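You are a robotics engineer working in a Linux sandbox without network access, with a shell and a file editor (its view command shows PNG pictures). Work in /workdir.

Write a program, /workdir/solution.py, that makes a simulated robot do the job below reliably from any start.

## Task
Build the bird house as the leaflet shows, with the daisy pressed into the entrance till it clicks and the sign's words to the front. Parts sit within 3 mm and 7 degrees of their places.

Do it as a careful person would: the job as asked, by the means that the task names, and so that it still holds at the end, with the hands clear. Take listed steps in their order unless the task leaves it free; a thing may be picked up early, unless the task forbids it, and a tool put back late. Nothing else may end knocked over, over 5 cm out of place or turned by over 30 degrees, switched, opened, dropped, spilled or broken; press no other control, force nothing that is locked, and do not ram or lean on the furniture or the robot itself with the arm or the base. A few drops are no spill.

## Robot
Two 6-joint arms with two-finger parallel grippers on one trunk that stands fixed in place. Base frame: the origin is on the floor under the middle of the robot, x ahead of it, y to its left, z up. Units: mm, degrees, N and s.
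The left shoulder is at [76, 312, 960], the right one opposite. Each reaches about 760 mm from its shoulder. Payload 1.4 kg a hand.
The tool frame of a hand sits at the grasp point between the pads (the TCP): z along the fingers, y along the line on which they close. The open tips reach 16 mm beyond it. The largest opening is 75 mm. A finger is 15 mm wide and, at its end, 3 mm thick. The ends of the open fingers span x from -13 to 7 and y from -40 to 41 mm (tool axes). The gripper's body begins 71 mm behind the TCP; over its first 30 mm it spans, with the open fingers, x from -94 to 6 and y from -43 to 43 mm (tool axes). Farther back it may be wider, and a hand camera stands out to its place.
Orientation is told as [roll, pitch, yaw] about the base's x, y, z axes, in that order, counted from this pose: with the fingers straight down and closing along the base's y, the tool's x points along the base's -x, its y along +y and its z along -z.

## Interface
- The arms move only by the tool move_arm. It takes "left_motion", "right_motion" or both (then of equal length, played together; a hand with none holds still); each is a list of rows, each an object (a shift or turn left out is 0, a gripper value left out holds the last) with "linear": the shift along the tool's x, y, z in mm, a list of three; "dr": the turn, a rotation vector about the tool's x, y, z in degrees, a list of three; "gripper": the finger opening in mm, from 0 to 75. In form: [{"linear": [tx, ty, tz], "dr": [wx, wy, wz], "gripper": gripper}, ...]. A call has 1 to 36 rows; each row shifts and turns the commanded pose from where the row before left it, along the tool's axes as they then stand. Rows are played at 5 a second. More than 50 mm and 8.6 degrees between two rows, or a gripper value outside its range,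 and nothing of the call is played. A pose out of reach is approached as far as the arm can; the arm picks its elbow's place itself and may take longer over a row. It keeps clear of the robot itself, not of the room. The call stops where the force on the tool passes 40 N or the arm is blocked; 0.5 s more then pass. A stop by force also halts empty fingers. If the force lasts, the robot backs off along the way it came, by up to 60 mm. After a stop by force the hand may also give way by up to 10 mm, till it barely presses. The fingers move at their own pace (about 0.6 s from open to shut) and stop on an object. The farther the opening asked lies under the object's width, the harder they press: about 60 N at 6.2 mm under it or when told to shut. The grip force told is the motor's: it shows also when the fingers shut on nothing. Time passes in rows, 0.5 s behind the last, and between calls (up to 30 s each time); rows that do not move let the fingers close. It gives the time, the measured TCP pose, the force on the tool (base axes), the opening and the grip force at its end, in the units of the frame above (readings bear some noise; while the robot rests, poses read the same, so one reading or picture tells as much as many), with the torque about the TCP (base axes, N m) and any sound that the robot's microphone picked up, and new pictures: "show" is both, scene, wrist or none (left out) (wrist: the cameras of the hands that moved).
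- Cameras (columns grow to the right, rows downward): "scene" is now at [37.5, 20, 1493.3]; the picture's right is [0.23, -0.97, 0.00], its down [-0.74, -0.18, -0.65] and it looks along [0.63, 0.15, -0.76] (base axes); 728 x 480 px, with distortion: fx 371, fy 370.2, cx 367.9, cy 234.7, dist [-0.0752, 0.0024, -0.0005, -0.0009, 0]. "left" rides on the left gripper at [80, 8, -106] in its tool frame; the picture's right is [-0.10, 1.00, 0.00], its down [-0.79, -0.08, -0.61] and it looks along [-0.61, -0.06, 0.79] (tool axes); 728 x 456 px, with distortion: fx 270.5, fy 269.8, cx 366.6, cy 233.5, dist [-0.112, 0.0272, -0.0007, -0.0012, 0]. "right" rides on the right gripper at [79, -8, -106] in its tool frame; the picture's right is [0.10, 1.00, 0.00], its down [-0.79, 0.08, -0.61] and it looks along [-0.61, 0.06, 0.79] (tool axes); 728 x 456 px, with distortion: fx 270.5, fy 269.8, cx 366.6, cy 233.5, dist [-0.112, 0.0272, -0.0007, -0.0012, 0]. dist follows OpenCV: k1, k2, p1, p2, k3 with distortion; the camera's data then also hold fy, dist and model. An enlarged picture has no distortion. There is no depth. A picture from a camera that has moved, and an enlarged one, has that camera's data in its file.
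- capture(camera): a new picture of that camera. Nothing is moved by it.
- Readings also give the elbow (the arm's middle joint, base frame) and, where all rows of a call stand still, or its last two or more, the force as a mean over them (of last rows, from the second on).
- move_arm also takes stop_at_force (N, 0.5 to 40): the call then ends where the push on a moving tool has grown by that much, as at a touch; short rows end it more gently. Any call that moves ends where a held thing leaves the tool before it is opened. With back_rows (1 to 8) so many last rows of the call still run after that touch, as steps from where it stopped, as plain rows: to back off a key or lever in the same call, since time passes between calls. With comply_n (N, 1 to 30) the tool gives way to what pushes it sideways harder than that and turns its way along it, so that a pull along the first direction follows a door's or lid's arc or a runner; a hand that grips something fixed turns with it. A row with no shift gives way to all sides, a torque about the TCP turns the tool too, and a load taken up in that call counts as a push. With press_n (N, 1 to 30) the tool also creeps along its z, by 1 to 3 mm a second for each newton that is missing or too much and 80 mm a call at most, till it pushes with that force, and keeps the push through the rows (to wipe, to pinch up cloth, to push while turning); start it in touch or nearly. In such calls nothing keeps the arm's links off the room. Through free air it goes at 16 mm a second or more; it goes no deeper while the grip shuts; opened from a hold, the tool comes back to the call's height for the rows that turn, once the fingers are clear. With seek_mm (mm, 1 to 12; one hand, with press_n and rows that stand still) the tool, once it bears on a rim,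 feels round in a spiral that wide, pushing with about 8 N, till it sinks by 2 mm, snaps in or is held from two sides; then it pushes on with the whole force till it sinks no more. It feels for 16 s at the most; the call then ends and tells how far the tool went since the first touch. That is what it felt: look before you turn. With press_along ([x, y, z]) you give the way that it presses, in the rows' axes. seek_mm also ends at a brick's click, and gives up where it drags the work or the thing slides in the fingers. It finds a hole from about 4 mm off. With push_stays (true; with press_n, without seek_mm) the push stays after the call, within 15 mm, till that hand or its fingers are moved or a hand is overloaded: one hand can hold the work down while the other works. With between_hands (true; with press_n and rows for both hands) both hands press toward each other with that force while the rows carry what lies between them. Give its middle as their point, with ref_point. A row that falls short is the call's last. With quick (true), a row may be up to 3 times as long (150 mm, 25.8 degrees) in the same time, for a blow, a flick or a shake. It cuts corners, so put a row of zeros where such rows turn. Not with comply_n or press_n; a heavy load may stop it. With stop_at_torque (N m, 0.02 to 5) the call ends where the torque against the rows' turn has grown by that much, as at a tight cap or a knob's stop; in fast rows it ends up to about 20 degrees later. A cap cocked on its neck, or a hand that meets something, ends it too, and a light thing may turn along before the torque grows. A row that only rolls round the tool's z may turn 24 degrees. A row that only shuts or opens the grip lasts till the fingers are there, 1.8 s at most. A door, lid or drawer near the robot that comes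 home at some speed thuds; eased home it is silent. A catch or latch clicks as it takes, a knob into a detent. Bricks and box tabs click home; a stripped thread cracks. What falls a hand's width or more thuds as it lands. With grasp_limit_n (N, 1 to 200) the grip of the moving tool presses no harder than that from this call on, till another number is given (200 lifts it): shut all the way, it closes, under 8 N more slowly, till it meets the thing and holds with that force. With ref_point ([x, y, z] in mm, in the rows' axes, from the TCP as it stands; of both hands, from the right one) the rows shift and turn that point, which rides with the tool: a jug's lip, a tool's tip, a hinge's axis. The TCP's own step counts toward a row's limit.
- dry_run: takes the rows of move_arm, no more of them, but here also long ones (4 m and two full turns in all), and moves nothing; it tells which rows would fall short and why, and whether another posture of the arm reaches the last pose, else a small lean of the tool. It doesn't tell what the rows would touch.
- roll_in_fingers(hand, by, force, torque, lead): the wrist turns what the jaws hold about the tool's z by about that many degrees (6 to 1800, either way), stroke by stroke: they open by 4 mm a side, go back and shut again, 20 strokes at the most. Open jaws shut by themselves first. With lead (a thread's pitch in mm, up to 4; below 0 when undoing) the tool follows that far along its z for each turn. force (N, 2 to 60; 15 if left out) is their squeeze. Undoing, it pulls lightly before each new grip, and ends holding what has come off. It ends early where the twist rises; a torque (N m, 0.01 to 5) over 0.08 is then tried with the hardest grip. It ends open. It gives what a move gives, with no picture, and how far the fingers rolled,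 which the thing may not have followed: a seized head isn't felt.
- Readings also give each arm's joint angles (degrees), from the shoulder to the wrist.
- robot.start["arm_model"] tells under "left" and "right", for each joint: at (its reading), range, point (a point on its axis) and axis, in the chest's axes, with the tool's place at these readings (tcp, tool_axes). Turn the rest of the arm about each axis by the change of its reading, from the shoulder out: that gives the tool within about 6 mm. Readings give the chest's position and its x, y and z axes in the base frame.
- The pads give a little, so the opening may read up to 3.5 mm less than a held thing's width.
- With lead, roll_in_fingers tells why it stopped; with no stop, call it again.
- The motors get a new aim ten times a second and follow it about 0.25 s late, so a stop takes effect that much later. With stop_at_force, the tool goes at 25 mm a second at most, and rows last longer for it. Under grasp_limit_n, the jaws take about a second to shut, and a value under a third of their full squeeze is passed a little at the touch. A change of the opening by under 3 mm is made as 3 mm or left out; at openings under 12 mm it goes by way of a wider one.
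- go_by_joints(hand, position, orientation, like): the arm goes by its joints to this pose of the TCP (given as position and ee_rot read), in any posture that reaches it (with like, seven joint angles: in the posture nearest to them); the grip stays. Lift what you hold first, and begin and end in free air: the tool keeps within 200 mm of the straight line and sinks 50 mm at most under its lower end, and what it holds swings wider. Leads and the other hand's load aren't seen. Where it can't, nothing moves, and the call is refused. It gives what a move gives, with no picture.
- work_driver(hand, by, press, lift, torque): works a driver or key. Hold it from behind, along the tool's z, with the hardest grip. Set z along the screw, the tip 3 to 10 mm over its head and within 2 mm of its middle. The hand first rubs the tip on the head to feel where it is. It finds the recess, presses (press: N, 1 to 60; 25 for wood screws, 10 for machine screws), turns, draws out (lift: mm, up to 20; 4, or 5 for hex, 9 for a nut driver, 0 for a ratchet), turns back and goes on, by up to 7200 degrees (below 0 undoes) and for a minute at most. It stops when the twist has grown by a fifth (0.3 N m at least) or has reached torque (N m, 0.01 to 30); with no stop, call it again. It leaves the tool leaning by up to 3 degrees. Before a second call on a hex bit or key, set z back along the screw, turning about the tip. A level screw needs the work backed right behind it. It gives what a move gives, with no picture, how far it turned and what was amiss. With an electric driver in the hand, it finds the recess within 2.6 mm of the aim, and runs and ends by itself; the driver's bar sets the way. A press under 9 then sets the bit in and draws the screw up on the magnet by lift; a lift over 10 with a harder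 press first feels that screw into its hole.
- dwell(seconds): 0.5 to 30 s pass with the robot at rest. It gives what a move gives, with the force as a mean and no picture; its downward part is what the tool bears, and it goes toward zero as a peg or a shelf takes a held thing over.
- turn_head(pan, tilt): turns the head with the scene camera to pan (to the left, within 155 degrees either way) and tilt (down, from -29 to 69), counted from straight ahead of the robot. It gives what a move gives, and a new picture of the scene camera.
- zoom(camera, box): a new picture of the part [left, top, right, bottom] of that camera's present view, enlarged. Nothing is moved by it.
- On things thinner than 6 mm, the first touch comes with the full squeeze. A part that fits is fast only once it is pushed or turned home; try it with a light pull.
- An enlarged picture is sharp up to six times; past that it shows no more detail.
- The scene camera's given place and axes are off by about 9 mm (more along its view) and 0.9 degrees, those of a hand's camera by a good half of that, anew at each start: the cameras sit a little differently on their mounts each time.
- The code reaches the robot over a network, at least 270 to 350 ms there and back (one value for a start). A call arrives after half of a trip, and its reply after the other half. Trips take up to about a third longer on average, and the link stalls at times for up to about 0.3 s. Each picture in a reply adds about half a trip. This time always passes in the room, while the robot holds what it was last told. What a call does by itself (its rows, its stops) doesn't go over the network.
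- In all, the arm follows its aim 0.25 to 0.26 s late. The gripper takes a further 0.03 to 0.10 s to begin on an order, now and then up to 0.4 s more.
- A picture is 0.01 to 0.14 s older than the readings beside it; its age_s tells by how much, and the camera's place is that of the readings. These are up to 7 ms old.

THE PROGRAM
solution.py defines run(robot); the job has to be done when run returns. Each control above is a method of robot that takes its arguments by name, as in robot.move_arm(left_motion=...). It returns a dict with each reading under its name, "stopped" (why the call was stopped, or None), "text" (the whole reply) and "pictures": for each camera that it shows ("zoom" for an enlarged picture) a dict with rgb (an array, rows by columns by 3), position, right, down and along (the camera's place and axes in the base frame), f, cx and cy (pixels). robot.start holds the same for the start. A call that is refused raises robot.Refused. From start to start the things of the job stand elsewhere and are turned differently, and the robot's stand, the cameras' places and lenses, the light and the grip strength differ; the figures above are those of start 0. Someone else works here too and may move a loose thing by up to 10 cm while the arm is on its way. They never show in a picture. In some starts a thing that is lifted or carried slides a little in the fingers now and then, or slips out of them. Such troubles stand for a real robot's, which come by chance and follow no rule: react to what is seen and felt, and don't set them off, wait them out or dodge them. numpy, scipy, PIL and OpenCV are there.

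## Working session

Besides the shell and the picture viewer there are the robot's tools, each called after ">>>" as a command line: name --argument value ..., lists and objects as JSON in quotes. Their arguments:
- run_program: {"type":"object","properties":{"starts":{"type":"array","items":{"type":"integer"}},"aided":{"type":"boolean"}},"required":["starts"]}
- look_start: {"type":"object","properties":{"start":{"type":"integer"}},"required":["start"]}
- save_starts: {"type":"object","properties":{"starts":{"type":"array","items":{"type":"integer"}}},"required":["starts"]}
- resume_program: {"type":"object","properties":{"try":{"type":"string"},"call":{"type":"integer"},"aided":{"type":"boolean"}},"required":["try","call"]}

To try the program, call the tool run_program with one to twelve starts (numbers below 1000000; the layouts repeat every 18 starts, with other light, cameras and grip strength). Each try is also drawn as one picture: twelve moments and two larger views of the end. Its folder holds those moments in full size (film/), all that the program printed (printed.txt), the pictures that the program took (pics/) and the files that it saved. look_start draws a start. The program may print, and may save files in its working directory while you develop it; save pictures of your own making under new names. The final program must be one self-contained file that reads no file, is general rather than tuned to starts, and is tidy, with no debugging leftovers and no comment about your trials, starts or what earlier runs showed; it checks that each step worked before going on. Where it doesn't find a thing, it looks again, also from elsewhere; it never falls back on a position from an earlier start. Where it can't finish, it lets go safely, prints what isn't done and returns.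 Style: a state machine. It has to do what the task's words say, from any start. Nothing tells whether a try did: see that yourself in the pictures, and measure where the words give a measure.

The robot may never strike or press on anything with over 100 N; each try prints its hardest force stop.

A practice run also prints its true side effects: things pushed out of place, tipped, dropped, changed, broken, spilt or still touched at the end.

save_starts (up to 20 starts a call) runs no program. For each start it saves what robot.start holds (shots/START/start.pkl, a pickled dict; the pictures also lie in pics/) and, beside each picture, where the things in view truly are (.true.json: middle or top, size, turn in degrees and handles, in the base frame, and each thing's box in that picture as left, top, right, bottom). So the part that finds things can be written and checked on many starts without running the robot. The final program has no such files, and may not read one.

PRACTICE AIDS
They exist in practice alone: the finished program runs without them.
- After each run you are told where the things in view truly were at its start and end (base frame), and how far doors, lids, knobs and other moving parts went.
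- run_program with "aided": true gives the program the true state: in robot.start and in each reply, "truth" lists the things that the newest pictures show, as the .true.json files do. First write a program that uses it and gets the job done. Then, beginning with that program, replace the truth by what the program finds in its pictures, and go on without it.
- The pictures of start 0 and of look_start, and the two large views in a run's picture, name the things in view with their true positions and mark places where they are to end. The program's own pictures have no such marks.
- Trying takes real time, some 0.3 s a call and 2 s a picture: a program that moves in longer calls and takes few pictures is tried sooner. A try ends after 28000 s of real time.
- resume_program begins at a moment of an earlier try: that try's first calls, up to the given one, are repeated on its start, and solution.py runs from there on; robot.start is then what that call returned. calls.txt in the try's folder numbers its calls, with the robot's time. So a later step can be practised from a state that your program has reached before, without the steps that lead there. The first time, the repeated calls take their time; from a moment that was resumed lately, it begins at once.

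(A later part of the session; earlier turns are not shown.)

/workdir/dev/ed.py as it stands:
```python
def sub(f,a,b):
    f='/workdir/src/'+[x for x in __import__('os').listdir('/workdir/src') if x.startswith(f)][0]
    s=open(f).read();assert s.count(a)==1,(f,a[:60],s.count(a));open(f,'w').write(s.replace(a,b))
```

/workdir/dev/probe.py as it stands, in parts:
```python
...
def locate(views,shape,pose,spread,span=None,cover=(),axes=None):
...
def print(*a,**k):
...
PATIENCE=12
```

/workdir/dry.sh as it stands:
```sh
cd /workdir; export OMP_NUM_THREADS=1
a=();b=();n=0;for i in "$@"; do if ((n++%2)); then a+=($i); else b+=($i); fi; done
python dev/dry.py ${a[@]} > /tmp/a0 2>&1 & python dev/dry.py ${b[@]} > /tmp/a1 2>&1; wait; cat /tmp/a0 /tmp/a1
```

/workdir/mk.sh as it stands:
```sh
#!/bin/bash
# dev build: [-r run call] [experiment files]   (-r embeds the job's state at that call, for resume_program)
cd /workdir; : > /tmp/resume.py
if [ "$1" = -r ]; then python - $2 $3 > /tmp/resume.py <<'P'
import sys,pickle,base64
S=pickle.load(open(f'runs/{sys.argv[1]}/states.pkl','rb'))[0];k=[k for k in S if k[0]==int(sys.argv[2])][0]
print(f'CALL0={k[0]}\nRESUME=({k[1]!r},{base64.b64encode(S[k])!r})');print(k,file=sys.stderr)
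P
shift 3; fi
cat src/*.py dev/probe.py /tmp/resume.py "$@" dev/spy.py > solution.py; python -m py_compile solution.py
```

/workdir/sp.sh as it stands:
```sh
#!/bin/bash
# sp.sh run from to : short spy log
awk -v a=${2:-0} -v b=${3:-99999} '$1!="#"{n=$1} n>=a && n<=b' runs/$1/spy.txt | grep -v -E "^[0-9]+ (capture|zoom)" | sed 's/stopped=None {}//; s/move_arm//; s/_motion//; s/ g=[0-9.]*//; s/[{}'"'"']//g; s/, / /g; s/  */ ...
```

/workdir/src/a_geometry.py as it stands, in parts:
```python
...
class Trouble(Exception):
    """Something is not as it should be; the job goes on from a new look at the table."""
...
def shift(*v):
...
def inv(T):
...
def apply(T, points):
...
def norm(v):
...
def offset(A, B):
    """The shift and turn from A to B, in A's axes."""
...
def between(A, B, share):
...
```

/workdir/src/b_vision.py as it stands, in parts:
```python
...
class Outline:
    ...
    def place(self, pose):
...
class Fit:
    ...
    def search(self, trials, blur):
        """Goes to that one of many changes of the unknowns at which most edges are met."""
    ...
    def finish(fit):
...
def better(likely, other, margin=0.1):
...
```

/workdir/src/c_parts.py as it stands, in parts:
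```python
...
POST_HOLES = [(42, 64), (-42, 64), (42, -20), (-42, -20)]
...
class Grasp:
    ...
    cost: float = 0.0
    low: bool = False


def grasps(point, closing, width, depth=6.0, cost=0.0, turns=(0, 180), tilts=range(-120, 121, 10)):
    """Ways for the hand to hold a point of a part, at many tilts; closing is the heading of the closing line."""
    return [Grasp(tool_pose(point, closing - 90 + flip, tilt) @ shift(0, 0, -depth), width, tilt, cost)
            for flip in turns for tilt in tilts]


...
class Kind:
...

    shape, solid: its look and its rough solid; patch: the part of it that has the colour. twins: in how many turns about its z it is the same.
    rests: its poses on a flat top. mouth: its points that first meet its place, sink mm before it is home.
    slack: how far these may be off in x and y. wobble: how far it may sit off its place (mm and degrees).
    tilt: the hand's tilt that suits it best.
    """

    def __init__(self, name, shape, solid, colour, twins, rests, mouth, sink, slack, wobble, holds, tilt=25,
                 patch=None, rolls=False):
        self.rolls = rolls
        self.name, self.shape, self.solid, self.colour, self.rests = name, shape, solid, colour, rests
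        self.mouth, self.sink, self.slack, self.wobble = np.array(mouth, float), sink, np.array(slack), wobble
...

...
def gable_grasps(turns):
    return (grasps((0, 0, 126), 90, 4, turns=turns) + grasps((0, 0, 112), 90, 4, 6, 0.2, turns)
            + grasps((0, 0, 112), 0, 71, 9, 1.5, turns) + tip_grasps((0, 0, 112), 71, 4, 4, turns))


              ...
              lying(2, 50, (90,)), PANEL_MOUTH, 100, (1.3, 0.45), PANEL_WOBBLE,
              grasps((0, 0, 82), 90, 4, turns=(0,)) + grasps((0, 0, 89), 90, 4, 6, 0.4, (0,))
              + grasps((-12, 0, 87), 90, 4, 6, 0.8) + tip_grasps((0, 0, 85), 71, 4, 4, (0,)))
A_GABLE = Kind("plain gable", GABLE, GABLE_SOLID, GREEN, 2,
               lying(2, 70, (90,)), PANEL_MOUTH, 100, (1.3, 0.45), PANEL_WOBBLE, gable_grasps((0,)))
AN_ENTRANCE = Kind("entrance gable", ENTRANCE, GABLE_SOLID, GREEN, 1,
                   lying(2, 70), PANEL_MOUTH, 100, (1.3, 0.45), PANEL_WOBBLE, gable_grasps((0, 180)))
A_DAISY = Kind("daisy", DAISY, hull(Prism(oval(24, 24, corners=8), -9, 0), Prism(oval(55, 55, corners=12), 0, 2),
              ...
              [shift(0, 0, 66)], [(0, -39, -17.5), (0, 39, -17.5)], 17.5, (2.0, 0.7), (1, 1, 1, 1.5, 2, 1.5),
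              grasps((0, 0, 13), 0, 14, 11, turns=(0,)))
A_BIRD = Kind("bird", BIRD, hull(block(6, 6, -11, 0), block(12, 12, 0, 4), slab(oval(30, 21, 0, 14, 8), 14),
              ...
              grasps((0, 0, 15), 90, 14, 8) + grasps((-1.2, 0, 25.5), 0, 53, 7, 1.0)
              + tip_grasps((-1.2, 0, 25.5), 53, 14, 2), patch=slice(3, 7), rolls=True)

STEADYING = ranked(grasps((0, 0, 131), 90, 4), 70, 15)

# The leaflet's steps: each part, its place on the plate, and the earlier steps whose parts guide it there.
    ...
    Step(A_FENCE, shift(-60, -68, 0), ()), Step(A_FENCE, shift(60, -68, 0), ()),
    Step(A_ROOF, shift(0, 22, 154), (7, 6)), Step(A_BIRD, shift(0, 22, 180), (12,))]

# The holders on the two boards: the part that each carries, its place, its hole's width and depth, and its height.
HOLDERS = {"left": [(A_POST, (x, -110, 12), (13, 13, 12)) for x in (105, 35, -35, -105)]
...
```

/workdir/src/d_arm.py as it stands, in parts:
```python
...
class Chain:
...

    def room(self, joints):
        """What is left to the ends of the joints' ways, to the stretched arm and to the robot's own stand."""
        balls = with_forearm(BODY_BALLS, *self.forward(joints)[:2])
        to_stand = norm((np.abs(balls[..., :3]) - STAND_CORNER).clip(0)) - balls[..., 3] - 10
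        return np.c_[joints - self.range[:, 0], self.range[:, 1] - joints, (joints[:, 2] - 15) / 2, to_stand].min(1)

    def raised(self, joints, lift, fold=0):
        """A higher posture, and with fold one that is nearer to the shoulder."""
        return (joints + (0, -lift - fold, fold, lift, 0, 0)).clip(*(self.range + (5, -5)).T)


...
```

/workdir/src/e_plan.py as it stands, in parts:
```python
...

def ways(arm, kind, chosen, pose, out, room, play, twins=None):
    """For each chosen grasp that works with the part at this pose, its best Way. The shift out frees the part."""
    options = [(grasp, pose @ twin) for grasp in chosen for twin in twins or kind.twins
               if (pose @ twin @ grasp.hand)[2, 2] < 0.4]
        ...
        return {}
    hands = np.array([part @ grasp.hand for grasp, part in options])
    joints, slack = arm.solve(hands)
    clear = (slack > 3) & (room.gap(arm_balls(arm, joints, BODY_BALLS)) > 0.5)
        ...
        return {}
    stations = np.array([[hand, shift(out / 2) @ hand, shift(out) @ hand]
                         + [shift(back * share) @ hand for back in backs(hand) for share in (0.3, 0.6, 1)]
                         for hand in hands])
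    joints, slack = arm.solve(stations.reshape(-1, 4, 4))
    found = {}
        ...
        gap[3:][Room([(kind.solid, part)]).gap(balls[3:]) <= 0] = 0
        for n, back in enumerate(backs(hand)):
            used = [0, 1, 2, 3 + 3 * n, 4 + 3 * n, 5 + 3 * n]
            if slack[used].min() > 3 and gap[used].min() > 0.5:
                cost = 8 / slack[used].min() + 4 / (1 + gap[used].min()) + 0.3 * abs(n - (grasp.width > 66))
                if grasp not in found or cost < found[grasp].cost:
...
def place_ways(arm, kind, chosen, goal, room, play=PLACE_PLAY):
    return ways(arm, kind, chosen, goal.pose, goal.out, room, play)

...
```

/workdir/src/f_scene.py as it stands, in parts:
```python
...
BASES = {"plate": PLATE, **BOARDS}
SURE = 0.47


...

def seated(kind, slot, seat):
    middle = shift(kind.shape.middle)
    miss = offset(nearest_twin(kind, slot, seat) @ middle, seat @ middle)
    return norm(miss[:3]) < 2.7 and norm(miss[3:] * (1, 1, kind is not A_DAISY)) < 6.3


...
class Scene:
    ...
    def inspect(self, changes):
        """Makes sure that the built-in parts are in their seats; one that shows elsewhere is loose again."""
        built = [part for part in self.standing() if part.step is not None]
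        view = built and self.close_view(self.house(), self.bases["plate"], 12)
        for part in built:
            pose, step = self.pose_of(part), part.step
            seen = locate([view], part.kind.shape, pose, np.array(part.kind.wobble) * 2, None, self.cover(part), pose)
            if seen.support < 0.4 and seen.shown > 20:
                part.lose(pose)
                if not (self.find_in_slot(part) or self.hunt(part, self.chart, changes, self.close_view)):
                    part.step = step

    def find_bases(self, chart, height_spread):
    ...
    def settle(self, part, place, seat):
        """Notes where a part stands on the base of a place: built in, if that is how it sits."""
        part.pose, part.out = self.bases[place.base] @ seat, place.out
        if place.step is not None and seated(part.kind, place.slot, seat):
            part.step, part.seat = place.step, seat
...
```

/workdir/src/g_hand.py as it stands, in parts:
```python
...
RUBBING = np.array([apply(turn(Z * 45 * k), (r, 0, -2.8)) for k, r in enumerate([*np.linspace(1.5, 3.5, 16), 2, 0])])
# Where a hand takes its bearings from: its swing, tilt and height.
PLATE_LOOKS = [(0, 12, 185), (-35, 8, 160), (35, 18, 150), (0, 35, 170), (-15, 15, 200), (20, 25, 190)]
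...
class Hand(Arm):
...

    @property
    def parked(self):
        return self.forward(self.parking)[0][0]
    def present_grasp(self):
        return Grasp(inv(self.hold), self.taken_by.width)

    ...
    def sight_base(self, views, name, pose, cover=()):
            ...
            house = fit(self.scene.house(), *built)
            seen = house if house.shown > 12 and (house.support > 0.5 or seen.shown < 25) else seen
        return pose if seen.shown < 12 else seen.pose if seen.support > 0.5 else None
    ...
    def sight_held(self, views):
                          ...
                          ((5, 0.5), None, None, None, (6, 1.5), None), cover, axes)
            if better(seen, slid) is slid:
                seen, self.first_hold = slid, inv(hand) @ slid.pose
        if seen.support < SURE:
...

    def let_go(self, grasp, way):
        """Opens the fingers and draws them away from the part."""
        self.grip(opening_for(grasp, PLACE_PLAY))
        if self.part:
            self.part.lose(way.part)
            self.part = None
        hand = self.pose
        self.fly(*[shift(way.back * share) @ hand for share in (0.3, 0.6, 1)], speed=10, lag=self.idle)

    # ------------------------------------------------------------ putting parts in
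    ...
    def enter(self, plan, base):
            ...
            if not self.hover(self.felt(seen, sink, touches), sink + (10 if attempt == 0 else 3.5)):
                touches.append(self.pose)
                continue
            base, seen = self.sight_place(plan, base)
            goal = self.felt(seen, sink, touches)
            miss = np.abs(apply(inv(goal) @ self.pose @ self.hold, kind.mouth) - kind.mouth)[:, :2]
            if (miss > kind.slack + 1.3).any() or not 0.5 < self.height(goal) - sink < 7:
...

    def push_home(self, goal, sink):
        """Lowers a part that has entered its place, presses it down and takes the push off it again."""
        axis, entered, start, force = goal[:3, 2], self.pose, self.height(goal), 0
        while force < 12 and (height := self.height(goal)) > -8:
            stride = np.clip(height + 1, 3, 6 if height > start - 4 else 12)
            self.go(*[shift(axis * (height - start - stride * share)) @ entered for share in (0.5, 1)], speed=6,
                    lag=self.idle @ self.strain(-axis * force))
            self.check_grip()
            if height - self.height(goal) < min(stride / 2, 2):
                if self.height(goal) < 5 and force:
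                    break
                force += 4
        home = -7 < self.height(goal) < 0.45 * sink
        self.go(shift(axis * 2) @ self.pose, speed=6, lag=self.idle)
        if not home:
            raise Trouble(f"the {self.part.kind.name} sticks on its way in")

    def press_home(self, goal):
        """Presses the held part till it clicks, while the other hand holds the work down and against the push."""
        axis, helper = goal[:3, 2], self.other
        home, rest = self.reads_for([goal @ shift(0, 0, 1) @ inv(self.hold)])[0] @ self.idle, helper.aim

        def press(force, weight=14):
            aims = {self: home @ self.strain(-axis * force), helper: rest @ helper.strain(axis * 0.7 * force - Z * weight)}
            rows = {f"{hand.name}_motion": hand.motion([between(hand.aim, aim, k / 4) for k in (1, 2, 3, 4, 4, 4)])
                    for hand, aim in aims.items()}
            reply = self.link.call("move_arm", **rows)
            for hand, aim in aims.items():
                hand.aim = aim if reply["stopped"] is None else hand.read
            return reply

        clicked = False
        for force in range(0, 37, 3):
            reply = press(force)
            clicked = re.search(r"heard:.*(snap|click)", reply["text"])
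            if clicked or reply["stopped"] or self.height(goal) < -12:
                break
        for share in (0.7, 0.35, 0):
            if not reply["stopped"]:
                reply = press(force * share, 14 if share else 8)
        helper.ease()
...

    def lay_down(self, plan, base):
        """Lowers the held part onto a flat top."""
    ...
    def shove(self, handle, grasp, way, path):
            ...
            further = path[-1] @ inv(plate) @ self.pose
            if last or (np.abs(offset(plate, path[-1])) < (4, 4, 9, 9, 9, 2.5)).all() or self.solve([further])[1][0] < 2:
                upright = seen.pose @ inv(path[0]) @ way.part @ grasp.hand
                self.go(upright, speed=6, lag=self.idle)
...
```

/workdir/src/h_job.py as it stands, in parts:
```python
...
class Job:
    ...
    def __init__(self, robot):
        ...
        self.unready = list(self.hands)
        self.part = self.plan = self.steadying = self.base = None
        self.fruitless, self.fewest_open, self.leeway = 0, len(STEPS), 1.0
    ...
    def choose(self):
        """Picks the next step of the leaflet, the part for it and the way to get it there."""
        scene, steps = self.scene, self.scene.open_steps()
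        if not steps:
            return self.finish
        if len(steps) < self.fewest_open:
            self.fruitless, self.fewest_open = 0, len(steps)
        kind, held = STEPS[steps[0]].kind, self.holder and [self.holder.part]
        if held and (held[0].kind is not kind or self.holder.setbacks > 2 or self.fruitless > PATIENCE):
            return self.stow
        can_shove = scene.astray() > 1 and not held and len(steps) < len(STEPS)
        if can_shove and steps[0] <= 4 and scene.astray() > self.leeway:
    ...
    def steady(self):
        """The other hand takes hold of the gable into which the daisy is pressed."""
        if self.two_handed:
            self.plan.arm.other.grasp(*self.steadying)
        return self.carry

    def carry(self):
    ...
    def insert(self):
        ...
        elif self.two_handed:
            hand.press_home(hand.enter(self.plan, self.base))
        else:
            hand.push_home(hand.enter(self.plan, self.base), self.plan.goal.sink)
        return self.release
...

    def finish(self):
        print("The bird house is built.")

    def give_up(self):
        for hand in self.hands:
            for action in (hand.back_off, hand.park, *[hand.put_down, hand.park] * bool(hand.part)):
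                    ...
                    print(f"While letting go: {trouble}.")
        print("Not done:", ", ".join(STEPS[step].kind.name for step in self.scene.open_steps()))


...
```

```bash
cd /workdir; grep -n "Setback" runs/029_start11/spy.txt | head; grep -B1 -A0 "at call" runs/029_start11/printed.txt | head -8; n=$(grep "at call" runs/029_start11/printed.txt | head -1 | awk '{print $3}'); awk -v n=$n '$1>=n-8 && $1<=n' runs/029_start11/vision.txt | cut -c1-200; cat src/a_geometry.py | sed -n 1,110p
```

```text
144:# Setback: the right arm was stopped on its way.
148:# Setback: the right arm was stopped on its way.
152:# Setback: the right arm was stopped on its way.
156:# Setback: the right arm was stopped on its way.
216:# Setback: the post has slid in the fingers.
266:# Setback: the post has slid in the fingers.
Setback: the right arm was stopped on its way.
   at call 120
Setback: the right arm was stopped on its way.
   at call 121
Setback: the right arm was stopped on its way.
   at call 122
Setback: the right arm was stopped on its way.
   at call 123
112 plate sup=0.97 n=129 d=[ 2.2   6.27 -3.32 -0.21 -0.31 -4.31] at=[486.4 -11.8 767. ] yaw=-145.7 up=1.00
114 plate sup=0.96 n=130 d=[ 2.16  5.94 -3.46 -0.64 -0.88 -3.64] at=[489.5  -7.8 767.7] yaw=-140.8 up=1.00
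import collections
import dataclasses
import functools
import itertools
import re

import cv2
import numpy as np
from scipy.spatial.transform import Rotation

X, Y, Z = np.eye(3)


class Trouble(Exception):
    """Something is not as it should be; the job goes on from a new look at the table."""


# ---------------------------------------------------------------- poses (4 x 4 matrices, mm and degrees)

def frame(rotation=None, place=(0, 0, 0)):
    T = np.eye(4)
    if rotation is not None:
        T[:3, :3] = rotation
    T[:3, 3] = place
    return T


def shift(*v):
    return frame(None, np.ravel(v))


def turn(vector):
    """The pose that turns by a rotation vector."""
    return frame(cv2.Rodrigues(np.radians(np.asarray(vector, float)))[0])


def standing(x, y, z, yaw):
    return shift(x, y, z) @ turn(Z * yaw)


def inv(T):
    return frame(T[:3, :3].T, -T[:3, :3].T @ T[:3, 3])


def apply(T, points):
    return np.asarray(points, float) @ T[:3, :3].T + T[:3, 3]


def rotvec(T):
    return Rotation.from_matrix(T[:3, :3]).as_rotvec(degrees=True)


def yaw_of(T):
    return np.degrees(np.arctan2(T[1, 0], T[0, 0]))


def wrap(angle, period=360):
    return (angle + period / 2) % period - period / 2


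def norm(v):
    return np.linalg.norm(v, axis=-1)


def unit(v):
    return v / np.maximum(norm(v), 1e-9)[..., None]


def nudge(six):
    """The pose of a small shift (first three) and turn (last three)."""
    return shift(six[:3]) @ turn(six[3:])


def offset(A, B):
    """The shift and turn from A to B, in A's axes."""
    D = inv(A) @ B
    return np.r_[D[:3, 3], rotvec(D)]


def between(A, B, share):
    return A @ nudge(offset(A, B) * share)


def about(point, T):
    """The motion T, done about a point."""
    return shift(point) @ T @ shift(-np.asarray(point, float))


DOWN = frame(np.diag([-1.0, 1.0, -1.0]))


def tool_pose(place, yaw=0.0, tilt=0.0):
    """The fingers point down, tilted about their closing line toward the heading yaw."""
    return standing(*place, yaw) @ turn(-Y * tilt) @ DOWN


# ---------------------------------------------------------------- shapes

def rectangle(w, h, x=0.0, y=0.0):
    return np.array([(-1, -1), (1, -1), (1, 1), (-1, 1)]) * (w / 2, h / 2) + (x, y)


def oval(w, h, x=0.0, y=0.0, corners=32):
    a = np.arange(corners) * 2 * np.pi / corners
    return np.c_[np.cos(a) * w / 2 + x, np.sin(a) * h / 2 + y]


def ring(outer, inner):
    a, b = oval(outer, outer), oval(inner, inner)
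    return np.r_[a, a[:1], b[:1], b[::-1]]
```

```bash
cd /workdir; ./sp.sh 029_start11 113 130 420; awk '$1>=170 && $1<=178' runs/029_start11/vision.txt | cut -c1-200; grep -B1 "at call" runs/029_start11/printed.txt | tail -5
```

```text
113 right: 5 t=222.1 p=[455.4 -8.3 853.9] r=[-7.3 -39.4 136.4] f=[-6.0 -2.0 -0.4] gap=19.2 
115 right: 5 t=224.6 p=[457.2 -8.9 851.9] r=[-7.4 -39.8 133.4] f=[2.7 1.0 0.2] gap=19.2 
116 right: 1 t=225.7 p=[457.1 -9.7 853.6] r=[-7.5 -40.2 133.6] f=[-1.3 -0.7 -0.1] gap=19.2 
117 right: 1 t=226.7 p=[457.0 -8.9 851.8] r=[-7.4 -40.2 133.2] f=[1.9 0.7 -0.1] gap=19.2 
118 right: 1 t=228.0 p=[454.7 -10.3 851.4] r=[-6.7 -40.4 132.9] f=[0.4 -0.5 -0.5] gap=28.3 
119 right: 8 t=230.7 p=[491.9 -1.5 900.8] r=[-17.9 -37.4 139.8] f=[-12.8 -3.5 -3.9] gap=28.3 
# survey post None
120 right: 36 t=232.5 p=[513.6 -86.9 913.0] r=[-8.5 -35.3 118.5] f=[-9.2 -1.0 -4.0] gap=28.3 TEXT right hand out of reach approached as far as the arm can: row 4 (row 4: joint 4 at its end (1 is at the shoulder); short by 13.0 mm and 2.0 degrees)
# Setback: the right arm was stopped on its way.
# recover post None
# survey post None
121 right: 33 t=234.4 p=[514.6 -184.6 928.2] r=[0.7 -30.4 94.2] f=[0.4 1.0 -1.3] gap=28.3 TEXT right hand out of reach approached as far as the arm can: row 5 (row 5: joint 4 at its end (1 is at the shoulder); short by 24.0 mm and 5.0 degrees)
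# Setback: the right arm was stopped on its way.
# recover post None
# survey post None
122 right: 29 t=236.8 p=[481.4 -312.5 957.1] r=[7.6 -21.2 61.6] f=[-6.0 0.8 -3.8] gap=28.3 TEXT right hand out of reach approached as far as the arm can: row 7 (row 7: joint 4 at its end (1 is at the shoulder); short by 22.0 mm and 5.0 degrees)
# Setback: the right arm was stopped on its way.
# recover post None
# survey post None
123 right: 23 t=240.8 p=[309.1 -497.3 1017.3] r=[4.8 -4.9 -9.0] f=[0.9 -0.9 -0.6] gap=28.3 TEXT right hand out of reach approached as far as the arm can: row 15 (row 15: joint 4 at its end (1 is at the shoulder); short by 16.0 mm and 5.0 degrees)
# Setback: the right arm was stopped on its way.
# recover post None
# survey post None
124 right: 9 t=243.6 p=[186.5 -518.8 1025.3] r=[-0.6 -3.0 -54.7] f=[1.3 -1.4 1.9] gap=28.3 
125 turn_head pan: 0 tilt: 52 t=244.9 p=[186.4 -518.6 1025.3] r=[-0.6 -2.9 -54.7] f=[0.4 -0.7 1.5] gap=28.3 
# choose post None
# turn_plate post None
128 right: 36 t=255.6 p=[474.0 -118.5 913.3] r=[0.6 -31.6 26.6] f=[1.9 1.0 0.7] gap=34.3 
129 right: 5 t=257.4 p=[446.8 -23.5 903.9] r=[0.7 -36.0 38.2] f=[0.0 -1.2 1.0] gap=34.3 
171 post sup=0.68 n=62 d=[-0.2  -0.17  0.2   0.    0.08 -0.04] at=[518.2 -28.8 786.5] yaw=-0.6 up=1.00
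171 post sup=0.69 n=61 d=[-0.03 -0.18  0.08 -0.01  0.02 -0.03] at=[518.3 -28.8 786.4] yaw=-0.6 up=1.00
171 post sup=0.81 n=46 d=[ 3.56 -0.03 -2.33  0.11 -1.26  0.  ] at=[505.5 -28.5 786.1] yaw=-0.6 up=0.98
177 plate sup=0.99 n=201 d=[-0.01  0.01  0.05  0.01  0.    0.01] at=[455.9  15.  766.1] yaw=-90.8 up=1.00
177 left sup=0.81 n=314 d=[ 0.03 -0.01  0.02  0.   -0.   -0.  ] at=[533.3 274.3 756. ] yaw=-82.9 up=1.00
177 right sup=0.80 n=158 d=[-0.06  0.09  0.02 -0.   -0.   -0.02] at=[ 535.8 -289.8  756. ] yaw=-90.3 up=1.00
178 side wall sup=0.95 n=48 d=[-0.06 -0.04  0.    0.01  0.   -0.03] at=[521.  206.6 756. ] yaw=-82.9 up=1.00
   at call 123
Setback: the post has slid in the fingers.
   at call 171
Setback: the post has slid in the fingers.
   at call 203
```

```bash
cd /workdir; cp -r src bak/src_030; cat > /tmp/e1.py <<'E'
exec(open('/workdir/dev/ed.py').read())
# ---- parts
sub('c_parts','''    low: bool = False

''','''    low: bool = False

    def shortfall(self, sink):
        """How far short of home the part has to be let go, because the fingers would meet its guides."""
        tips = apply(self.hand, [(-6, 0, 16), (6, 0, 16)])[:, 2].min()
        return max(0.0, sink + 3 - tips) if self.width > 66 else 0.0

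''')
sub('c_parts','''    shape, solid: its look and its rough solid; patch: the part of it that has the colour. twins: in how many turns about its z it is the same.
    rests: its poses on a flat top. mouth: its points that first meet its place, sink mm before it is home.
    slack: how far these may be off in x and y. wobble: how far it may sit off its place (mm and degrees).
    tilt: the hand's tilt that suits it best.
    """

    def __init__(self, name, shape, solid, colour, twins, rests, mouth, sink, slack, wobble, holds, tilt=25,
                 patch=None, rolls=False):
        self.rolls = rolls
''','''    shape, solid: its look and its rough solid. patch: the piece of it that has the colour.
    twins: in how many turns about its z it is the same. rests: its poses on a flat top.
    mouth: its points that first meet its place, sink mm before it is home. slack: how far these may be off in x and y.
    wobble: how far it may sit off its place (mm and degrees). push: the most force with which it is put in.
    holds: its grasps. tilt: the hand's tilt that suits it best. rolls: whether it may roll between the fingers.
    """

    def __init__(self, name, shape, solid, colour, twins, rests, mouth, sink, slack, wobble, holds, tilt=25,
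                 patch=None, rolls=False, push=8):
        self.rolls, self.push = rolls, push
''')
sub('c_parts','''    return (grasps((0, 0, 126), 90, 4, turns=turns) + grasps((0, 0, 112), 90, 4, 6, 0.2, turns)
            + grasps((0, 0, 112), 0, 71, 9, 1.5, turns) + tip_grasps((0, 0, 112), 71, 4, 4, turns))
''','''    return (grasps((0, 0, 112), 0, 71, 9, 0, turns) + grasps((0, 0, 126), 90, 4, 6, 4, turns)
            + grasps((0, 0, 112), 90, 4, 6, 4.2, turns) + tip_grasps((0, 0, 112), 71, 4, 4, turns))
''')
sub('c_parts','''              grasps((0, 0, 82), 90, 4, turns=(0,)) + grasps((0, 0, 89), 90, 4, 6, 0.4, (0,))
              + grasps((-12, 0, 87), 90, 4, 6, 0.8) + tip_grasps((0, 0, 85), 71, 4, 4, (0,)))
''','''              grasps((0, 0, 90), 0, 71, 9, 0, (0,)) + grasps((0, 0, 82), 90, 4, 6, 4, (0,))
              + grasps((0, 0, 89), 90, 4, 6, 4.4, (0,)) + grasps((-12, 0, 87), 90, 4, 6, 4.8)
              + tip_grasps((0, 0, 85), 71, 4, 4, (0,)), push=4)
''')
sub('c_parts','PANEL_WOBBLE, gable_grasps((0,)))','PANEL_WOBBLE, gable_grasps((0,)), push=4)')
sub('c_parts','PANEL_WOBBLE, gable_grasps((0, 180)))','PANEL_WOBBLE, gable_grasps((0, 180)), push=4)')
sub('c_parts','grasps((0, 0, 13), 0, 14, 11, turns=(0,)))','grasps((0, 0, 13), 0, 14, 11, turns=(0,)), push=0)')
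sub('c_parts','''patch=slice(3, 7), rolls=True)

STEADYING = ranked(grasps((0, 0, 131), 90, 4), 70, 15)
''','''patch=slice(3, 7), rolls=True, push=0)
PANELS = (A_WALL, A_GABLE, AN_ENTRANCE)
CROWN = (A_ROOF, A_BIRD)  # these sway along the ridge with the loose gables that carry them

# Grasps of parts that are built in: to steady the gable, and to set the roof or a post right.
STEADYING = ranked(grasps((0, 0, 131), 90, 4), 70, 15)
RIGHTING = {A_ROOF: ranked(grasps((0, -38, 15), 0, 14, 11), 25), A_POST: A_POST.grasps}
''')
# ---- arm
sub('d_arm','''    def room(self, joints):
        """What is left to the ends of the joints' ways, to the stretched arm and to the robot's own stand."""
        balls = with_forearm(BODY_BALLS, *self.forward(joints)[:2])
        to_stand = norm((np.abs(balls[..., :3]) - STAND_CORNER).clip(0)) - balls[..., 3] - 10
        return np.c_[joints - self.range[:, 0], self.range[:, 1] - joints, (joints[:, 2] - 15) / 2, to_stand].min(1)
''','''    def ends(self, joints):
        """The upper ends of the joints' ways; the wrist's comes earlier the farther the upper arm leans out."""
        return self.range[:, 1] - joints[..., 1:2].clip(0) * (0, 0, 0, 0.19, 0, 0)

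    def room(self, joints):
        """What is left to the ends of the joints' ways, to the stretched arm and to the robot's own stand."""
        balls = with_forearm(BODY_BALLS, *self.forward(joints)[:2])
        to_stand = norm((np.abs(balls[..., :3]) - STAND_CORNER).clip(0)) - balls[..., 3] - 10
        return np.c_[joints - self.range[:, 0], self.ends(joints) - joints, (joints[:, 2] - 15) / 2, to_stand].min(1)
''')
sub('d_arm','''        return (joints + (0, -lift - fold, fold, lift, 0, 0)).clip(*(self.range + (5, -5)).T)
''','''        joints = joints + (0, -lift - fold, fold, lift, 0, 0)
        return joints.clip(self.range[:, 0] + 5, self.ends(joints) - 5)
''')
# ---- plan
sub('e_plan','''def ways(arm, kind, chosen, pose, out, room, play, twins=None):
    """For each chosen grasp that works with the part at this pose, its best Way. The shift out frees the part."""
''','''def screened(arm, kind, grasp, part, room):
    """Whether things hide the mouth of a part at this pose from the camera of the hand that holds it."""
    eye = (part @ grasp.hand @ arm.mount)[:3, 3]
    lines = [np.linspace((*point, 4), (*eye, 4), 24)[2:] for point in apply(part, kind.mouth)]
    return (room.gap(np.array(lines)) < 0).all()


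def ways(arm, kind, chosen, pose, out, room, play, twins=None, sink=0):
    """For each chosen grasp that works with the part at this pose, its best Way.

    The shift out frees the part. With sink, the part is to be put in that deep there.
    """
''')
sub('e_plan','''    hands = np.array([part @ grasp.hand for grasp, part in options])
''','''    hands = np.array([part @ shift(0, 0, grasp.shortfall(sink)) @ grasp.hand for grasp, part in options])
''')
sub('e_plan','''    stations = np.array([[hand, shift(out / 2) @ hand, shift(out) @ hand]
                         + [shift(back * share) @ hand for back in backs(hand) for share in (0.3, 0.6, 1)]
                         for hand in hands])
''','''    stations = np.array([[hand] + [shift(out * share) @ part @ grasp.hand for share in (0.5, 1)]
                         + [shift(back * share) @ hand for back in backs(hand) for share in (0.3, 0.6, 1)]
                         for (grasp, part), hand in zip(options, hands)])
''')
sub('e_plan','''        for n, back in enumerate(backs(hand)):
''','''        blind = 3 if sink and screened(arm, kind, grasp, part @ shift(0, 0, sink + 4), room) else 0
        for n, back in enumerate(backs(hand)):
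''')
sub('e_plan',"cost = 8 / slack[used].min() + 4","cost = blind + 8 / slack[used].min() + 4")
sub('e_plan',"return ways(arm, kind, chosen, goal.pose, goal.out, room, play)","return ways(arm, kind, chosen, goal.pose, goal.out, room, play, sink=goal.sink)")
# ---- scene
sub('f_scene','''def seated(kind, slot, seat):
    middle = shift(kind.shape.middle)
    miss = offset(nearest_twin(kind, slot, seat) @ middle, seat @ middle)
    return norm(miss[:3]) < 2.7 and norm(miss[3:] * (1, 1, kind is not A_DAISY)) < 6.3
''','''def misfit(kind, slot, seat):
    """How far a part's middle is shifted and turned from its slot."""
    middle = shift(kind.shape.middle)
    return offset(nearest_twin(kind, slot, seat) @ middle, seat @ middle)


def seated(kind, slot, seat):
    """Whether a part is in its slot. What sways is set right afterwards, so it may be farther off."""
    miss = misfit(kind, slot, seat)
    return norm(miss[:3] / ((4.5, 12, 4) if kind in CROWN else TOLERANCE)) < 1 and norm(miss[3:]) < 6.3
''')
sub('f_scene','SURE = 0.47\n','SURE = 0.47  # the share of its edges that has to show for a thing to count as seen\nTOLERANCE = 2.7\n')
sub('f_scene','''        built = [part for part in self.standing() if part.step is not None]
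        view = built and self.close_view(self.house(), self.bases["plate"], 12)
        for part in built:
            pose, step = self.pose_of(part), part.step
            seen = locate([view], part.kind.shape, pose, np.array(part.kind.wobble) * 2, None, self.cover(part), pose)
            if seen.support < 0.4 and seen.shown > 20:
                part.lose(pose)
                if not (self.find_in_slot(part) or self.hunt(part, self.chart, changes, self.close_view)):
                    part.step = step
''','''        built = [part for part in self.standing() if part.step is not None and part.kind is not A_DAISY]
        view = built and self.close_view(self.house(), self.bases["plate"], 12)
        for part in built:
            pose, step, seen = self.pose_of(part), part.step, self.measure(part, view)
            if seen.support < 0.4 and seen.shown > 20:
                part.lose(pose)
                if not (self.find_in_slot(part) or self.hunt(part, self.chart, changes, self.close_view)):
                    part.step = step

    def measure(self, part, view):
        """Sights a built-in part. If it has swayed or leans, that is its seat from now on."""
        kind, pose, cover = part.kind, self.pose_of(part), self.cover(part)
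        slot = nearest_twin(kind, self.slot(part.step).pose, pose)
        seen = other = locate([view], kind.shape, pose, np.array(kind.wobble) * 2, None, cover, pose)
        if kind in CROWN:
            other = locate([view], kind.shape, slot, (4, 4, 0.3, 1, 1.5, 3), ((6, 0.5), (12, 0.5), *[None] * 4),
                           cover, slot)
        elif kind is A_POST and seen.support < 0.8 and seen.shown > 20:
            other = locate([view], kind.shape, slot, (1, 1, 1, 4, 4, 4), (None, None, None, (6, 0.5), (6, 0.5), None),
                           cover, slot)
        if other.support > max(0.55, seen.support + (-0.1 if kind in CROWN else 0.12)):
            part.seat = inv(self.bases["plate"]) @ other.pose
            return other
        return seen

    def askew(self, strictness):
        """The built-in parts that have to be set right, each with the motion that does it."""
        plate, found = self.bases["plate"], []
        crown = [part for part in self.standing() if part.step is not None and part.kind in CROWN]
        sways = [STEPS[part.step].slot[:2, 3] - part.seat[:2, 3] for part in crown]
        if self.built(ROOF_STEP) and norm(sways).max() > strictness:
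            found.append((self.built(ROOF_STEP), plate @ shift(*np.mean(sways, 0), 0) @ inv(plate)))
        for post in filter(None, map(self.built, range(len(POST_HOLES)))):
            slot = nearest_twin(A_POST, STEPS[post.step].slot, post.seat)
            if not seated(A_POST, slot, post.seat):
                found.append((post, plate @ slot @ inv(plate @ post.seat)))
        return found
''')
sub('c_parts','''Step(A_BIRD, shift(0, 22, 180), (12,))]
''','''Step(A_BIRD, shift(0, 22, 180), (12,))]
ROOF_STEP = 12
''')
# ---- hand
sub('g_hand',"return Grasp(inv(self.hold), self.taken_by.width)","return Grasp(inv(self.hold), self.taken_by.width)")
sub('g_hand',"(house.support > 0.5 or seen.shown < 25)","(house.support > 0.5 or seen.shown < 12)")
sub('g_hand',"            if better(seen, slid) is slid:\n","            if better(seen, slid) is slid and slid.support * slid.shown > seen.support * seen.shown:\n")
sub('g_hand','''    def let_go(self, grasp, way):
        """Opens the fingers and draws them away from the part."""
        self.grip(opening_for(grasp, PLACE_PLAY))
        if self.part:
            self.part.lose(way.part)
            self.part = None
        hand = self.pose
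        self.fly(*[shift(way.back * share) @ hand for share in (0.3, 0.6, 1)], speed=10, lag=self.idle)
''','''    def let_go(self, grasp, way, play=PLACE_PLAY):
        """Opens the fingers and draws them away from the part, as far as the arm reaches."""
        self.grip(opening_for(grasp, play))
        if self.part:
            self.part.lose(way.part)
            self.part = None
        poses = [shift(way.back * share) @ self.pose for share in (0.3, 0.6, 1)]
        self.fly(*poses[:1 + (self.solve(poses[1:])[1] > 0).sum()], speed=10, lag=self.idle)

    def set_right(self, part, grasp, way, motion):
        """Moves a part that is built in by a little."""
        self.grasp(part, grasp, way)
        goal = shift(Z) @ motion @ self.pose
        self.go(goal, speed=3, lag=self.idle)
        self.settle(goal, 0.6)
        self.idle = self.lag
        self.let_go(grasp, way)
        part.seat = inv(self.scene.bases["plate"]) @ motion @ self.scene.pose_of(part)
''')
sub('g_hand','''            touches.append(self.pose)
            if self.lead(aim, np.r_[RUBBING, SINKING]) < min(-3.1, (inv(aim) @ touches[-1] @ self.hold)[2, 3] - 1.5):
                return goal
''','''            touches.append(self.pose)
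            entered = min(-3.1, self.height(aim) - 1.5)
            if kind not in PANELS and self.lead(aim, np.r_[RUBBING, SINKING]) < entered:
                return goal
''')
s=open('/workdir/src/g_hand.py').read()
a=s.index('    def push_home(');b=s.index('    def lay_down(')
s=s[:a]+'''    def push_home(self, goal, sink):
        """Lowers a part that has entered its place, presses it down if it needs that and takes the push off it."""
        kind, short = self.part.kind, self.present_grasp().shortfall(sink)
        goal, axis, entered, force = goal @ shift(0, 0, short), goal[:3, 2], self.pose, 0
        start = self.height(goal)
        while force <= kind.push and (height := self.height(goal)) > (1.5 if short > 3 else -8):
            stride = np.clip(height + (short <= 3), 3, 6 if height > start - 4 else 12)
            self.go(*[shift(axis * (height - start - stride * share)) @ entered for share in (0.5, 1)], speed=6,
                    lag=self.idle @ self.strain(-axis * force))
            self.check_grip()
            if height - self.height(goal) < min(stride / 2, 2):
                if self.height(goal) < 5 and force >= kind.push - 4:
                    break
                force += 4
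        height = self.height(goal)
        self.go(shift(axis * 2) @ self.pose, speed=6, lag=self.idle)
        if not -7 < height < 0.45 * sink:
            raise Trouble(f"the {kind.name} sticks on its way in")
        if kind in CROWN:
            self.settle(shift(axis * (height - start + 1)) @ entered)
            self.idle = self.lag

    def press_home(self, goal):
        """Presses the held part till it clicks, while the other hand holds the work down and against the push."""
        axis, helper = goal[:3, 2], self.other
        home, rest = self.reads_for([goal @ shift(0, 0, 1) @ inv(self.hold)])[0] @ self.idle, helper.aim

        def press(force, weight=14):
            lead = helper.strain(axis * 0.7 * force - Z * weight)
            aims = {self: home @ self.strain(-axis * force),
                    helper: between(rest, rest @ lead, min(1, LONGEST_LEAD / norm(lead[:3, 3])))}
            before = {hand: hand.read for hand in aims}
            reply = self.link.call("move_arm", **{
                f"{hand.name}_motion": hand.motion([between(hand.aim, aim, k / 4) for k in (1, 2, 3, 4, 4, 4)])
                for hand, aim in aims.items()})
            for hand in aims:
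                hand.aim = (before if reply["stopped"] else aims)[hand]
            return reply

        clicked = False
        for force in range(0, 37, 3):
            reply = press(force)
            clicked = re.search(r"heard:.*(snap|click)", reply["text"])
            if clicked or reply["stopped"] or self.height(goal) < -12:
                break
        for share in (0.7, 0.35, 0):
            if not reply["stopped"]:
                reply = press(force * share, 14 if share else 8)
        helper.ease()
        if not clicked:
            raise Trouble(f"the {self.part.kind.name} does not click")

'''+s[b:]
open('/workdir/src/g_hand.py','w').write(s)
sub('g_hand','''# Where a hand takes its bearings from''','''LONGEST_LEAD = 108  # of the aim over the hand; with more the arm counts as blocked
# Where a hand takes its bearings from''')
sub('g_hand','''            if last or (np.abs(offset(plate, path[-1])) < (4, 4, 9, 9, 9, 2.5)).all() or self.solve([further])[1][0] < 2:
''','''            there = (np.abs(offset(plate, path[-1])) < (4, 4, 9, 9, 9, 2.5)).all()
            if last or there or self.solve([further])[1][0] < 2:
''')
# ---- job
sub('h_job','''        scene, steps = self.scene, self.scene.open_steps()
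        if not steps:
            return self.finish
        if len(steps) < self.fewest_open:
            self.fruitless, self.fewest_open = 0, len(steps)
''','''        scene, steps = self.scene, self.scene.open_steps()
        if len(steps) < self.fewest_open:
            self.fruitless, self.fewest_open = 0, len(steps)
        self.righting = None if self.holder else self.plan_righting()
        if self.righting:
            return self.set_right
        if not steps:
            return self.finish
''')
sub('h_job','self.part = self.plan = self.steadying = self.base = None','self.part = self.plan = self.steadying = self.righting = self.base = None')
sub('h_job','''    @property
    def two_handed(self):''','''    def plan_righting(self):
        """A hand, and how it can set right a built-in part that is askew; or None."""
        for part, motion in self.scene.askew(min(1.4 + 0.25 * self.fruitless, TOLERANCE)):
            pose = self.scene.pose_of(part)
            options = [(grasp.cost + way.cost, hand, part, grasp, way, motion) for hand in self.hands for grasp, way
                       in ways(hand, part.kind, RIGHTING[part.kind], pose, Z, hand.room(part), PICK_PLAY).items()]
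            if options:
                return min(options, key=lambda option: option[0])[1:]
        return None

    def set_right(self):
        hand, *how = self.righting
        hand.set_right(*how)
        return self.survey

    @property
    def two_handed(self):''')
sub('h_job','''        if self.two_handed:
            self.plan.arm.other.let_go(*self.steadying[1:])
        return self.check
''','''        if not self.two_handed:
            return self.check
        self.scene.settle(self.part, self.plan.goal, self.plan.goal.slot)
        self.plan.arm.other.let_go(*self.steadying[1:], PICK_PLAY)
        return self.survey
''')
E
python /tmp/e1.py && ./mk.sh && awk 'length>120{print FILENAME": "FNR}' src/*.py; cat dev/off.py | head -30; cat dev/t11.py
```

```text
exec(open('/workdir/dev/dv.py').read())
class FR:
    def __init__(s,i): s.start=start(i)
KN={'corner post':A_POST,'side wall':A_WALL,'plain gable':A_GABLE,'entrance gable':AN_ENTRANCE,'daisy ring':A_DAISY,'garden sign':A_SIGN,'picket fence':A_FENCE,'pitched roof':A_ROOF,'wooden bird':A_BIRD}
def true_pose(t):
    k=KN[t['name']]
    if k is A_BIRD and t['tilt']>60: return standing(*t['centre'],t['yaw'])@turn(X*90)@shift(0.9,0,-11)
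    T=standing(t['centre'][0],t['centre'][1],t['foot_top_z'][0]-k.shape.points[:,2].min(),t['yaw'])
    return T@shift(.9,0,0) if k is A_BIRD else T
def layout(i):
    T=truth(i);parts=[(KN[n],true_pose(t)) for n in KN for t in T.get(n,[])]
    t=T['lawn plate'][0];P=standing(*t['centre'][:2],766,t['yaw'])
    g=[p for k,p in parts if k is AN_ENTRANCE][0];BL=standing(g[0,3],g[1,3],756,yaw_of(g))@shift(-65,-90,0)
    s=[p for k,p in parts if k is A_SIGN]
    if s: BR=standing(s[0][0,3],s[0][1,3],756,yaw_of(s[0]))@shift(-95,30,0)
    else: BR=shift(0,-590,0)@BL
    for side,B in (('left',BL),('right',BR)):
        for k,p,_ in HOLDERS[side]:
            Q=B@shift(p)
            if k is not A_BIRD and not any(norm(q[:2,3]-Q[:2,3])<20 for _,q in parts): parts.append((k,Q))
    return P,BL,BR,parts
def arms(i):
    l=Link(FR(i));return {h:Arm(l,h) for h in ('left','right')}

def sim(i,P2,only=None):
    P,BL,BR,parts=layout(i);A=arms(i);mid=(BL[:3,3]+BR[:3,3])/2
    fixed=[TABLE,(STAND,np.eye(4))]+[(SCENERY,shift(mid[0],mid[1],0)),(BOARDS['left'],BL),(BOARDS['right'],BR),(PLATE,P2)];done=[];out=[]
    for k,slot,_ in STEPS:
        c=[n for n,(kk,_) in enumerate(parts) if kk is k]
        if not c: out.append((k.name,None));done.append((k.solid,P2@slot));continue
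exec(open('/workdir/dev/drylib.py').read())
step=int(sys.argv[1])
for i in map(int,sys.argv[2:]):
    OUT=[];job=setup(i,step);t=time.time()
    globals()['print']=lambda *a,**k:OUT.append(str(a[0]))
    try: job.run(job.survey)
    except Exception: OUT.append(traceback.format_exc(limit=-3))
    del globals()['print']
    print(i,f'{time.time()-t:.0f}s',' '.join(OUT),flush=True)
```

```bash
cd /workdir; cat > /tmp/e2.py <<'E'
exec(open('/workdir/dev/ed.py').read())
sub('f_scene','''    """Whether a part is in its slot. What sways is set right afterwards, so it may be farther off."""
    miss = misfit(kind, slot, seat)
    return''','''    """Whether a part is in its slot. What sways is set right afterwards, so it may be farther off."""
    middle = shift(kind.shape.middle)
    miss = offset(nearest_twin(kind, slot, seat) @ middle, seat @ middle)
    return''')
sub('f_scene','''def misfit(kind, slot, seat):
    """How far a part's middle is shifted and turned from its slot."""
    middle = shift(kind.shape.middle)
    return offset(nearest_twin(kind, slot, seat) @ middle, seat @ middle)


''','')
sub('f_scene','''        """Notes where a part stands on the base of a place: built in, if that is how it sits."""
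        part.pose, part.out = self.bases[place.base] @ seat, place.out
        if place.step is not None and seated(part.kind, place.slot, seat):''','''        """Notes where a part stands on a base. It is built in if it sits right, but the daisy only by its click."""
        part.pose, part.out = self.bases[place.base] @ seat, place.out
        if place.step is not None and part.kind is not A_DAISY and seated(part.kind, place.slot, seat):''')
sub('h_job','''            hand.press_home(hand.enter(self.plan, self.base))
''','''            hand.press_home(hand.enter(self.plan, self.base))
            return self.release_both
''')
sub('h_job','''        if not self.two_handed:
            return self.check
        self.scene.settle(self.part, self.plan.goal, self.plan.goal.slot)
        self.plan.arm.other.let_go(*self.steadying[1:], PICK_PLAY)
        return self.survey
''','''        return self.check

    def release_both(self):
        """The click has told that the daisy is fast in the gable."""
        hand, goal = self.plan.arm, self.plan.goal
        hand.part, self.part.held, self.part.step, self.part.seat = None, False, goal.step, goal.slot
        hand.let_go(self.plan.grasp, self.plan.place)
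        hand.other.let_go(*self.steadying[1:], PICK_PLAY)
        return self.survey
''')
sub('h_job','''    def finish(self):
        print("The bird house is built.")
''','''    def finish(self):
        undone = [STEPS[step].kind.name for step in self.scene.open_steps()]
        undone += [f"setting the {part.kind.name} straight" for part, _ in self.scene.askew(TOLERANCE)]
        print(f"Not done: {', '.join(undone)}." if undone else "The bird house is built.")
''')
sub('h_job','''        print("Not done:", ", ".join(STEPS[step].kind.name for step in self.scene.open_steps()))
''','''        return self.finish
''')
sub('f_scene','''        plate, found = self.bases["plate"], []
''','''        plate, found = self.bases.get("plate"), []
''')
sub('h_job','''        self.righting = None if self.holder else self.plan_righting()
''','''        self.righting = None if self.holder or self.fruitless > PATIENCE / 2 else self.plan_righting()
''')
E
python /tmp/e2.py && ./mk.sh && awk 'length>120{print FILENAME": "FNR}' src/*.py; bash dry.sh 0 1 2 3 4 5 6 7 8 9 10 11 12 13 14 15 16 17
```

```text
/workdir/src/d_arm.py:257: UserWarning: Gimbal lock detected. Setting third angle to zero since it is not possible to uniquely determine all angles.
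  reply = self.link.call("move_arm", **{f"{self.name}_motion": rows}, **options)
1 36s calls=311 rows=2928 built=14 pos:L20/20 pos:R20/30(turn>430,30,-90) pos:L20/30 pos:L20/20 pos:L20/30 sid:L71/40 sid:L71/40 pla:L71/40 ent:L71/30 dai:R30/-20 ent:L4/70 sig:R6/20 fen:R5/40 fen:R64/40 fen:R5/30 roo:R14/40 bir:R53/90 bir:R14/40 The bird house is built.
3 31s calls=297 rows=2857 built=14 pos:L20/20 pos:R20/30(turn>425,30,-90) pos:R20/40 pos:L20/20 pos:L20/30 sid:L4/30 sid:L4/30 pla:L71/40 ent:L71/30 dai:R30/-20 ent:L4/70 sig:R6/20 fen:R5/30 fen:R64/40 fen:R5/30 roo:R14/30 bir:R53/40 The bird house is built.
5 32s calls=291 rows=2682 built=14 pos:L20/20 pos:L20/30(turn>430,67,-90) pos:L20/20 pos:L20/20 pos:L20/30 sid:L71/40 sid:L71/40 pla:L71/30 ent:L71/30 dai:R30/-10 ent:L4/70 sig:R48/50 fen:R5/40 fen:R64/40 fen:R5/40 roo:R14/40 bir:R53/40 The bird house is built.
7 44s calls=293 rows=2821 built=14 pos:L20/30 pos:R20/30(turn>430,-22,-90) pos:L20/40 pos:L20/20 pos:L20/30 sid:L71/40 sid:L71/40 pla:L71/40 ent:L71/40 dai:R30/-20 ent:L4/70 sig:R48/50 fen:R64/40 fen:R64/35 roo:R14/30 bir:R53/50 bir:R14/40 The bird house is built.
9 23s calls=274 rows=2612 built=14 pos:L20/30 pos:L20/30(turn>430,24,-90) pos:L20/30 pos:L20/20 pos:L20/30 sid:L71/40 sid:L71/40 pla:L71/40 ent:L71/30 dai:R30/-20 ent:L4/70 sig:R48/50 fen:R64/40 fen:R64/35 roo:R14/40 bir:R14/40 The bird house is built.
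11 35s calls=303 rows=2872 built=14 pos:L20/40 pos:R20/40(turn>485,-8,-154) pos:R20/30(turn>450,20,-90) pos:L20/40 pos:L20/30 pos:L20/30 sid:L71/40 sid:L71/40 pla:L71/40 ent:L71/40 dai:R30/-10 ent:L4/70 sig:R48/50 fen:R64/40 fen:R64/35 roo:R14/40 bir:R14/40 bir:L14/50 The bird house is built.
13 63s calls=325 rows=3116 built=14 pos:L20/20 pos:R20/30(turn>430,-23,-90) pos:R20/30 pos:L20/20 pos:L20/20 sid:L71/40 sid:L71/30 pla:L71/40 ent:L71/40 dai:R30/-20 ent:L4/70 sig:R48/50 fen:R5/30 fen:L64/40 fen:R5/30 roo:R14/30 bir:R53/110 bir:R53/70 bir:R14/40 The bird house is built.
15 41s calls=322 rows=3014 built=14 pos:L20/20 pos:R20/40(turn>430,67,-35) pos:L20/30(turn>430,39,-90) pos:L20/20 pos:L20/30 pos:L20/30 sid:L71/40 sid:L71/40 pla:L71/40 ent:L71/30 dai:R30/-20 ent:L4/70 sig:R6/20 fen:R5/40 fen:R64/40 fen:R5/40 roo:R14/40 bir:R14/20 bir:R53/40 The bird house is built.
17 32s calls=295 rows=2804 built=14 pos:L20/20 pos:L20/20(turn>430,30,-90) pos:L20/30 pos:L20/20 pos:L20/30 sid:L71/40 sid:L71/40 pla:L71/40 ent:L71/30 dai:R30/-20 ent:L4/70 sig:R48/50 fen:R5/30 fen:R64/40 fen:R5/30 roo:R14/40 bir:R14/40 The bird house is built.
0 20s calls=276 rows=2577 built=14 pos:L20/20 pos:L20/30(turn>430,30,-91) pos:L20/30 pos:L20/20 pos:L20/30 sid:L71/40 sid:L71/40 pla:L71/40 ent:L71/30 dai:R30/-10 ent:L4/70 sig:R48/50 fen:R64/40 fen:R64/35 roo:R14/40 bir:R53/40 The bird house is built.
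2 37s calls=287 rows=2618 built=14 pos:L20/30 pos:L20/30(turn>448,73,-90) pos:L20/30 pos:L20/30 pos:L20/30 sid:L71/40 sid:L71/40 pla:L71/40 ent:L71/30 dai:R30/-10 ent:L4/70 sig:R48/50 fen:R64/40 fen:R64/35 roo:R14/40 bir:R14/40 bir:R53/50 The bird house is built.
4 31s calls=296 rows=2763 built=14 pos:L20/20 pos:L20/30(turn>430,30,-88) pos:R20/50 pos:L20/20 pos:L20/30 sid:L71/40 sid:L71/30 pla:L71/40 ent:L71/30 dai:R30/-20 ent:L4/70 sig:R6/20 fen:R5/40 fen:R64/40 fen:R5/30 roo:R14/40 bir:R14/40 The bird house is built.
6 41s calls=297 rows=2887 built=14 pos:L20/20 pos:R20/30(turn>430,25,-90) pos:R20/40 pos:L20/20 pos:L20/30 sid:L71/40 sid:L71/30 pla:L71/40 ent:L71/30 dai:R30/-20 ent:L4/70 sig:R6/20 fen:R5/40 fen:R64/40 fen:R5/30 roo:R14/30 bir:R53/40 The bird house is built.
8 33s calls=282 rows=2631 built=14 pos:L20/30 pos:L20/30(turn>498,57,-135) pos:L20/30(turn>463,30,-90) pos:L20/40 pos:L20/30 pos:L20/30 sid:L71/50 sid:L71/40 pla:L71/40 ent:L71/40 dai:R30/-10 ent:L4/70 sig:R48/50 fen:R64/40 fen:R64/40 roo:R14/40 bir:R14/50 The bird house is built.
10 24s calls=273 rows=2535 built=14 pos:L20/20 pos:L20/30(turn>430,31,-90) pos:L20/30 pos:L20/20 pos:L20/30 sid:L71/40 sid:L71/40 pla:L71/40 ent:L71/30 dai:R30/-10 ent:L4/70 sig:R48/50 fen:R64/40 fen:R64/35 roo:R14/40 bir:R14/40 The bird house is built.
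12 83s calls=334 rows=3178 built=14 pos:L20/20 pos:L20/20(turn>424,30,-90) pos:L20/20 pos:L20/20 pos:L20/30 sid:L4/30 sid:L4/30 pla:L71/40 ent:L71/30 dai:R30/-20 ent:L4/70 sig:R6/20 fen:L5/20 fen:L5/10 fen:R64/40 fen:R5/20 fen:L5/10 roo:R14/30 bir:R14/40 The bird house is built.
14 43s calls=275 rows=2575 built=14 pos:L20/30 pos:L20/30(turn>430,30,-90) pos:L20/30 pos:L20/30 pos:L20/30 sid:L71/40 sid:L71/40 pla:L71/40 ent:L71/30 dai:R30/-20 ent:L4/70 sig:R48/50 fen:R64/40 fen:R64/35 roo:R14/40 bir:R14/40 The bird house is built.
16 30s calls=294 rows=2872 built=14 pos:L20/20 pos:R20/30(turn>430,-25,-90) pos:R20/30 pos:L20/20 pos:L20/30 sid:L71/40 sid:L71/40 pla:L71/40 ent:L71/40 dai:R30/-20 ent:L4/70 sig:R6/10 fen:R5/30 fen:L64/40 fen:R5/30 roo:R14/30 bir:R53/30 The bird house is built.
```

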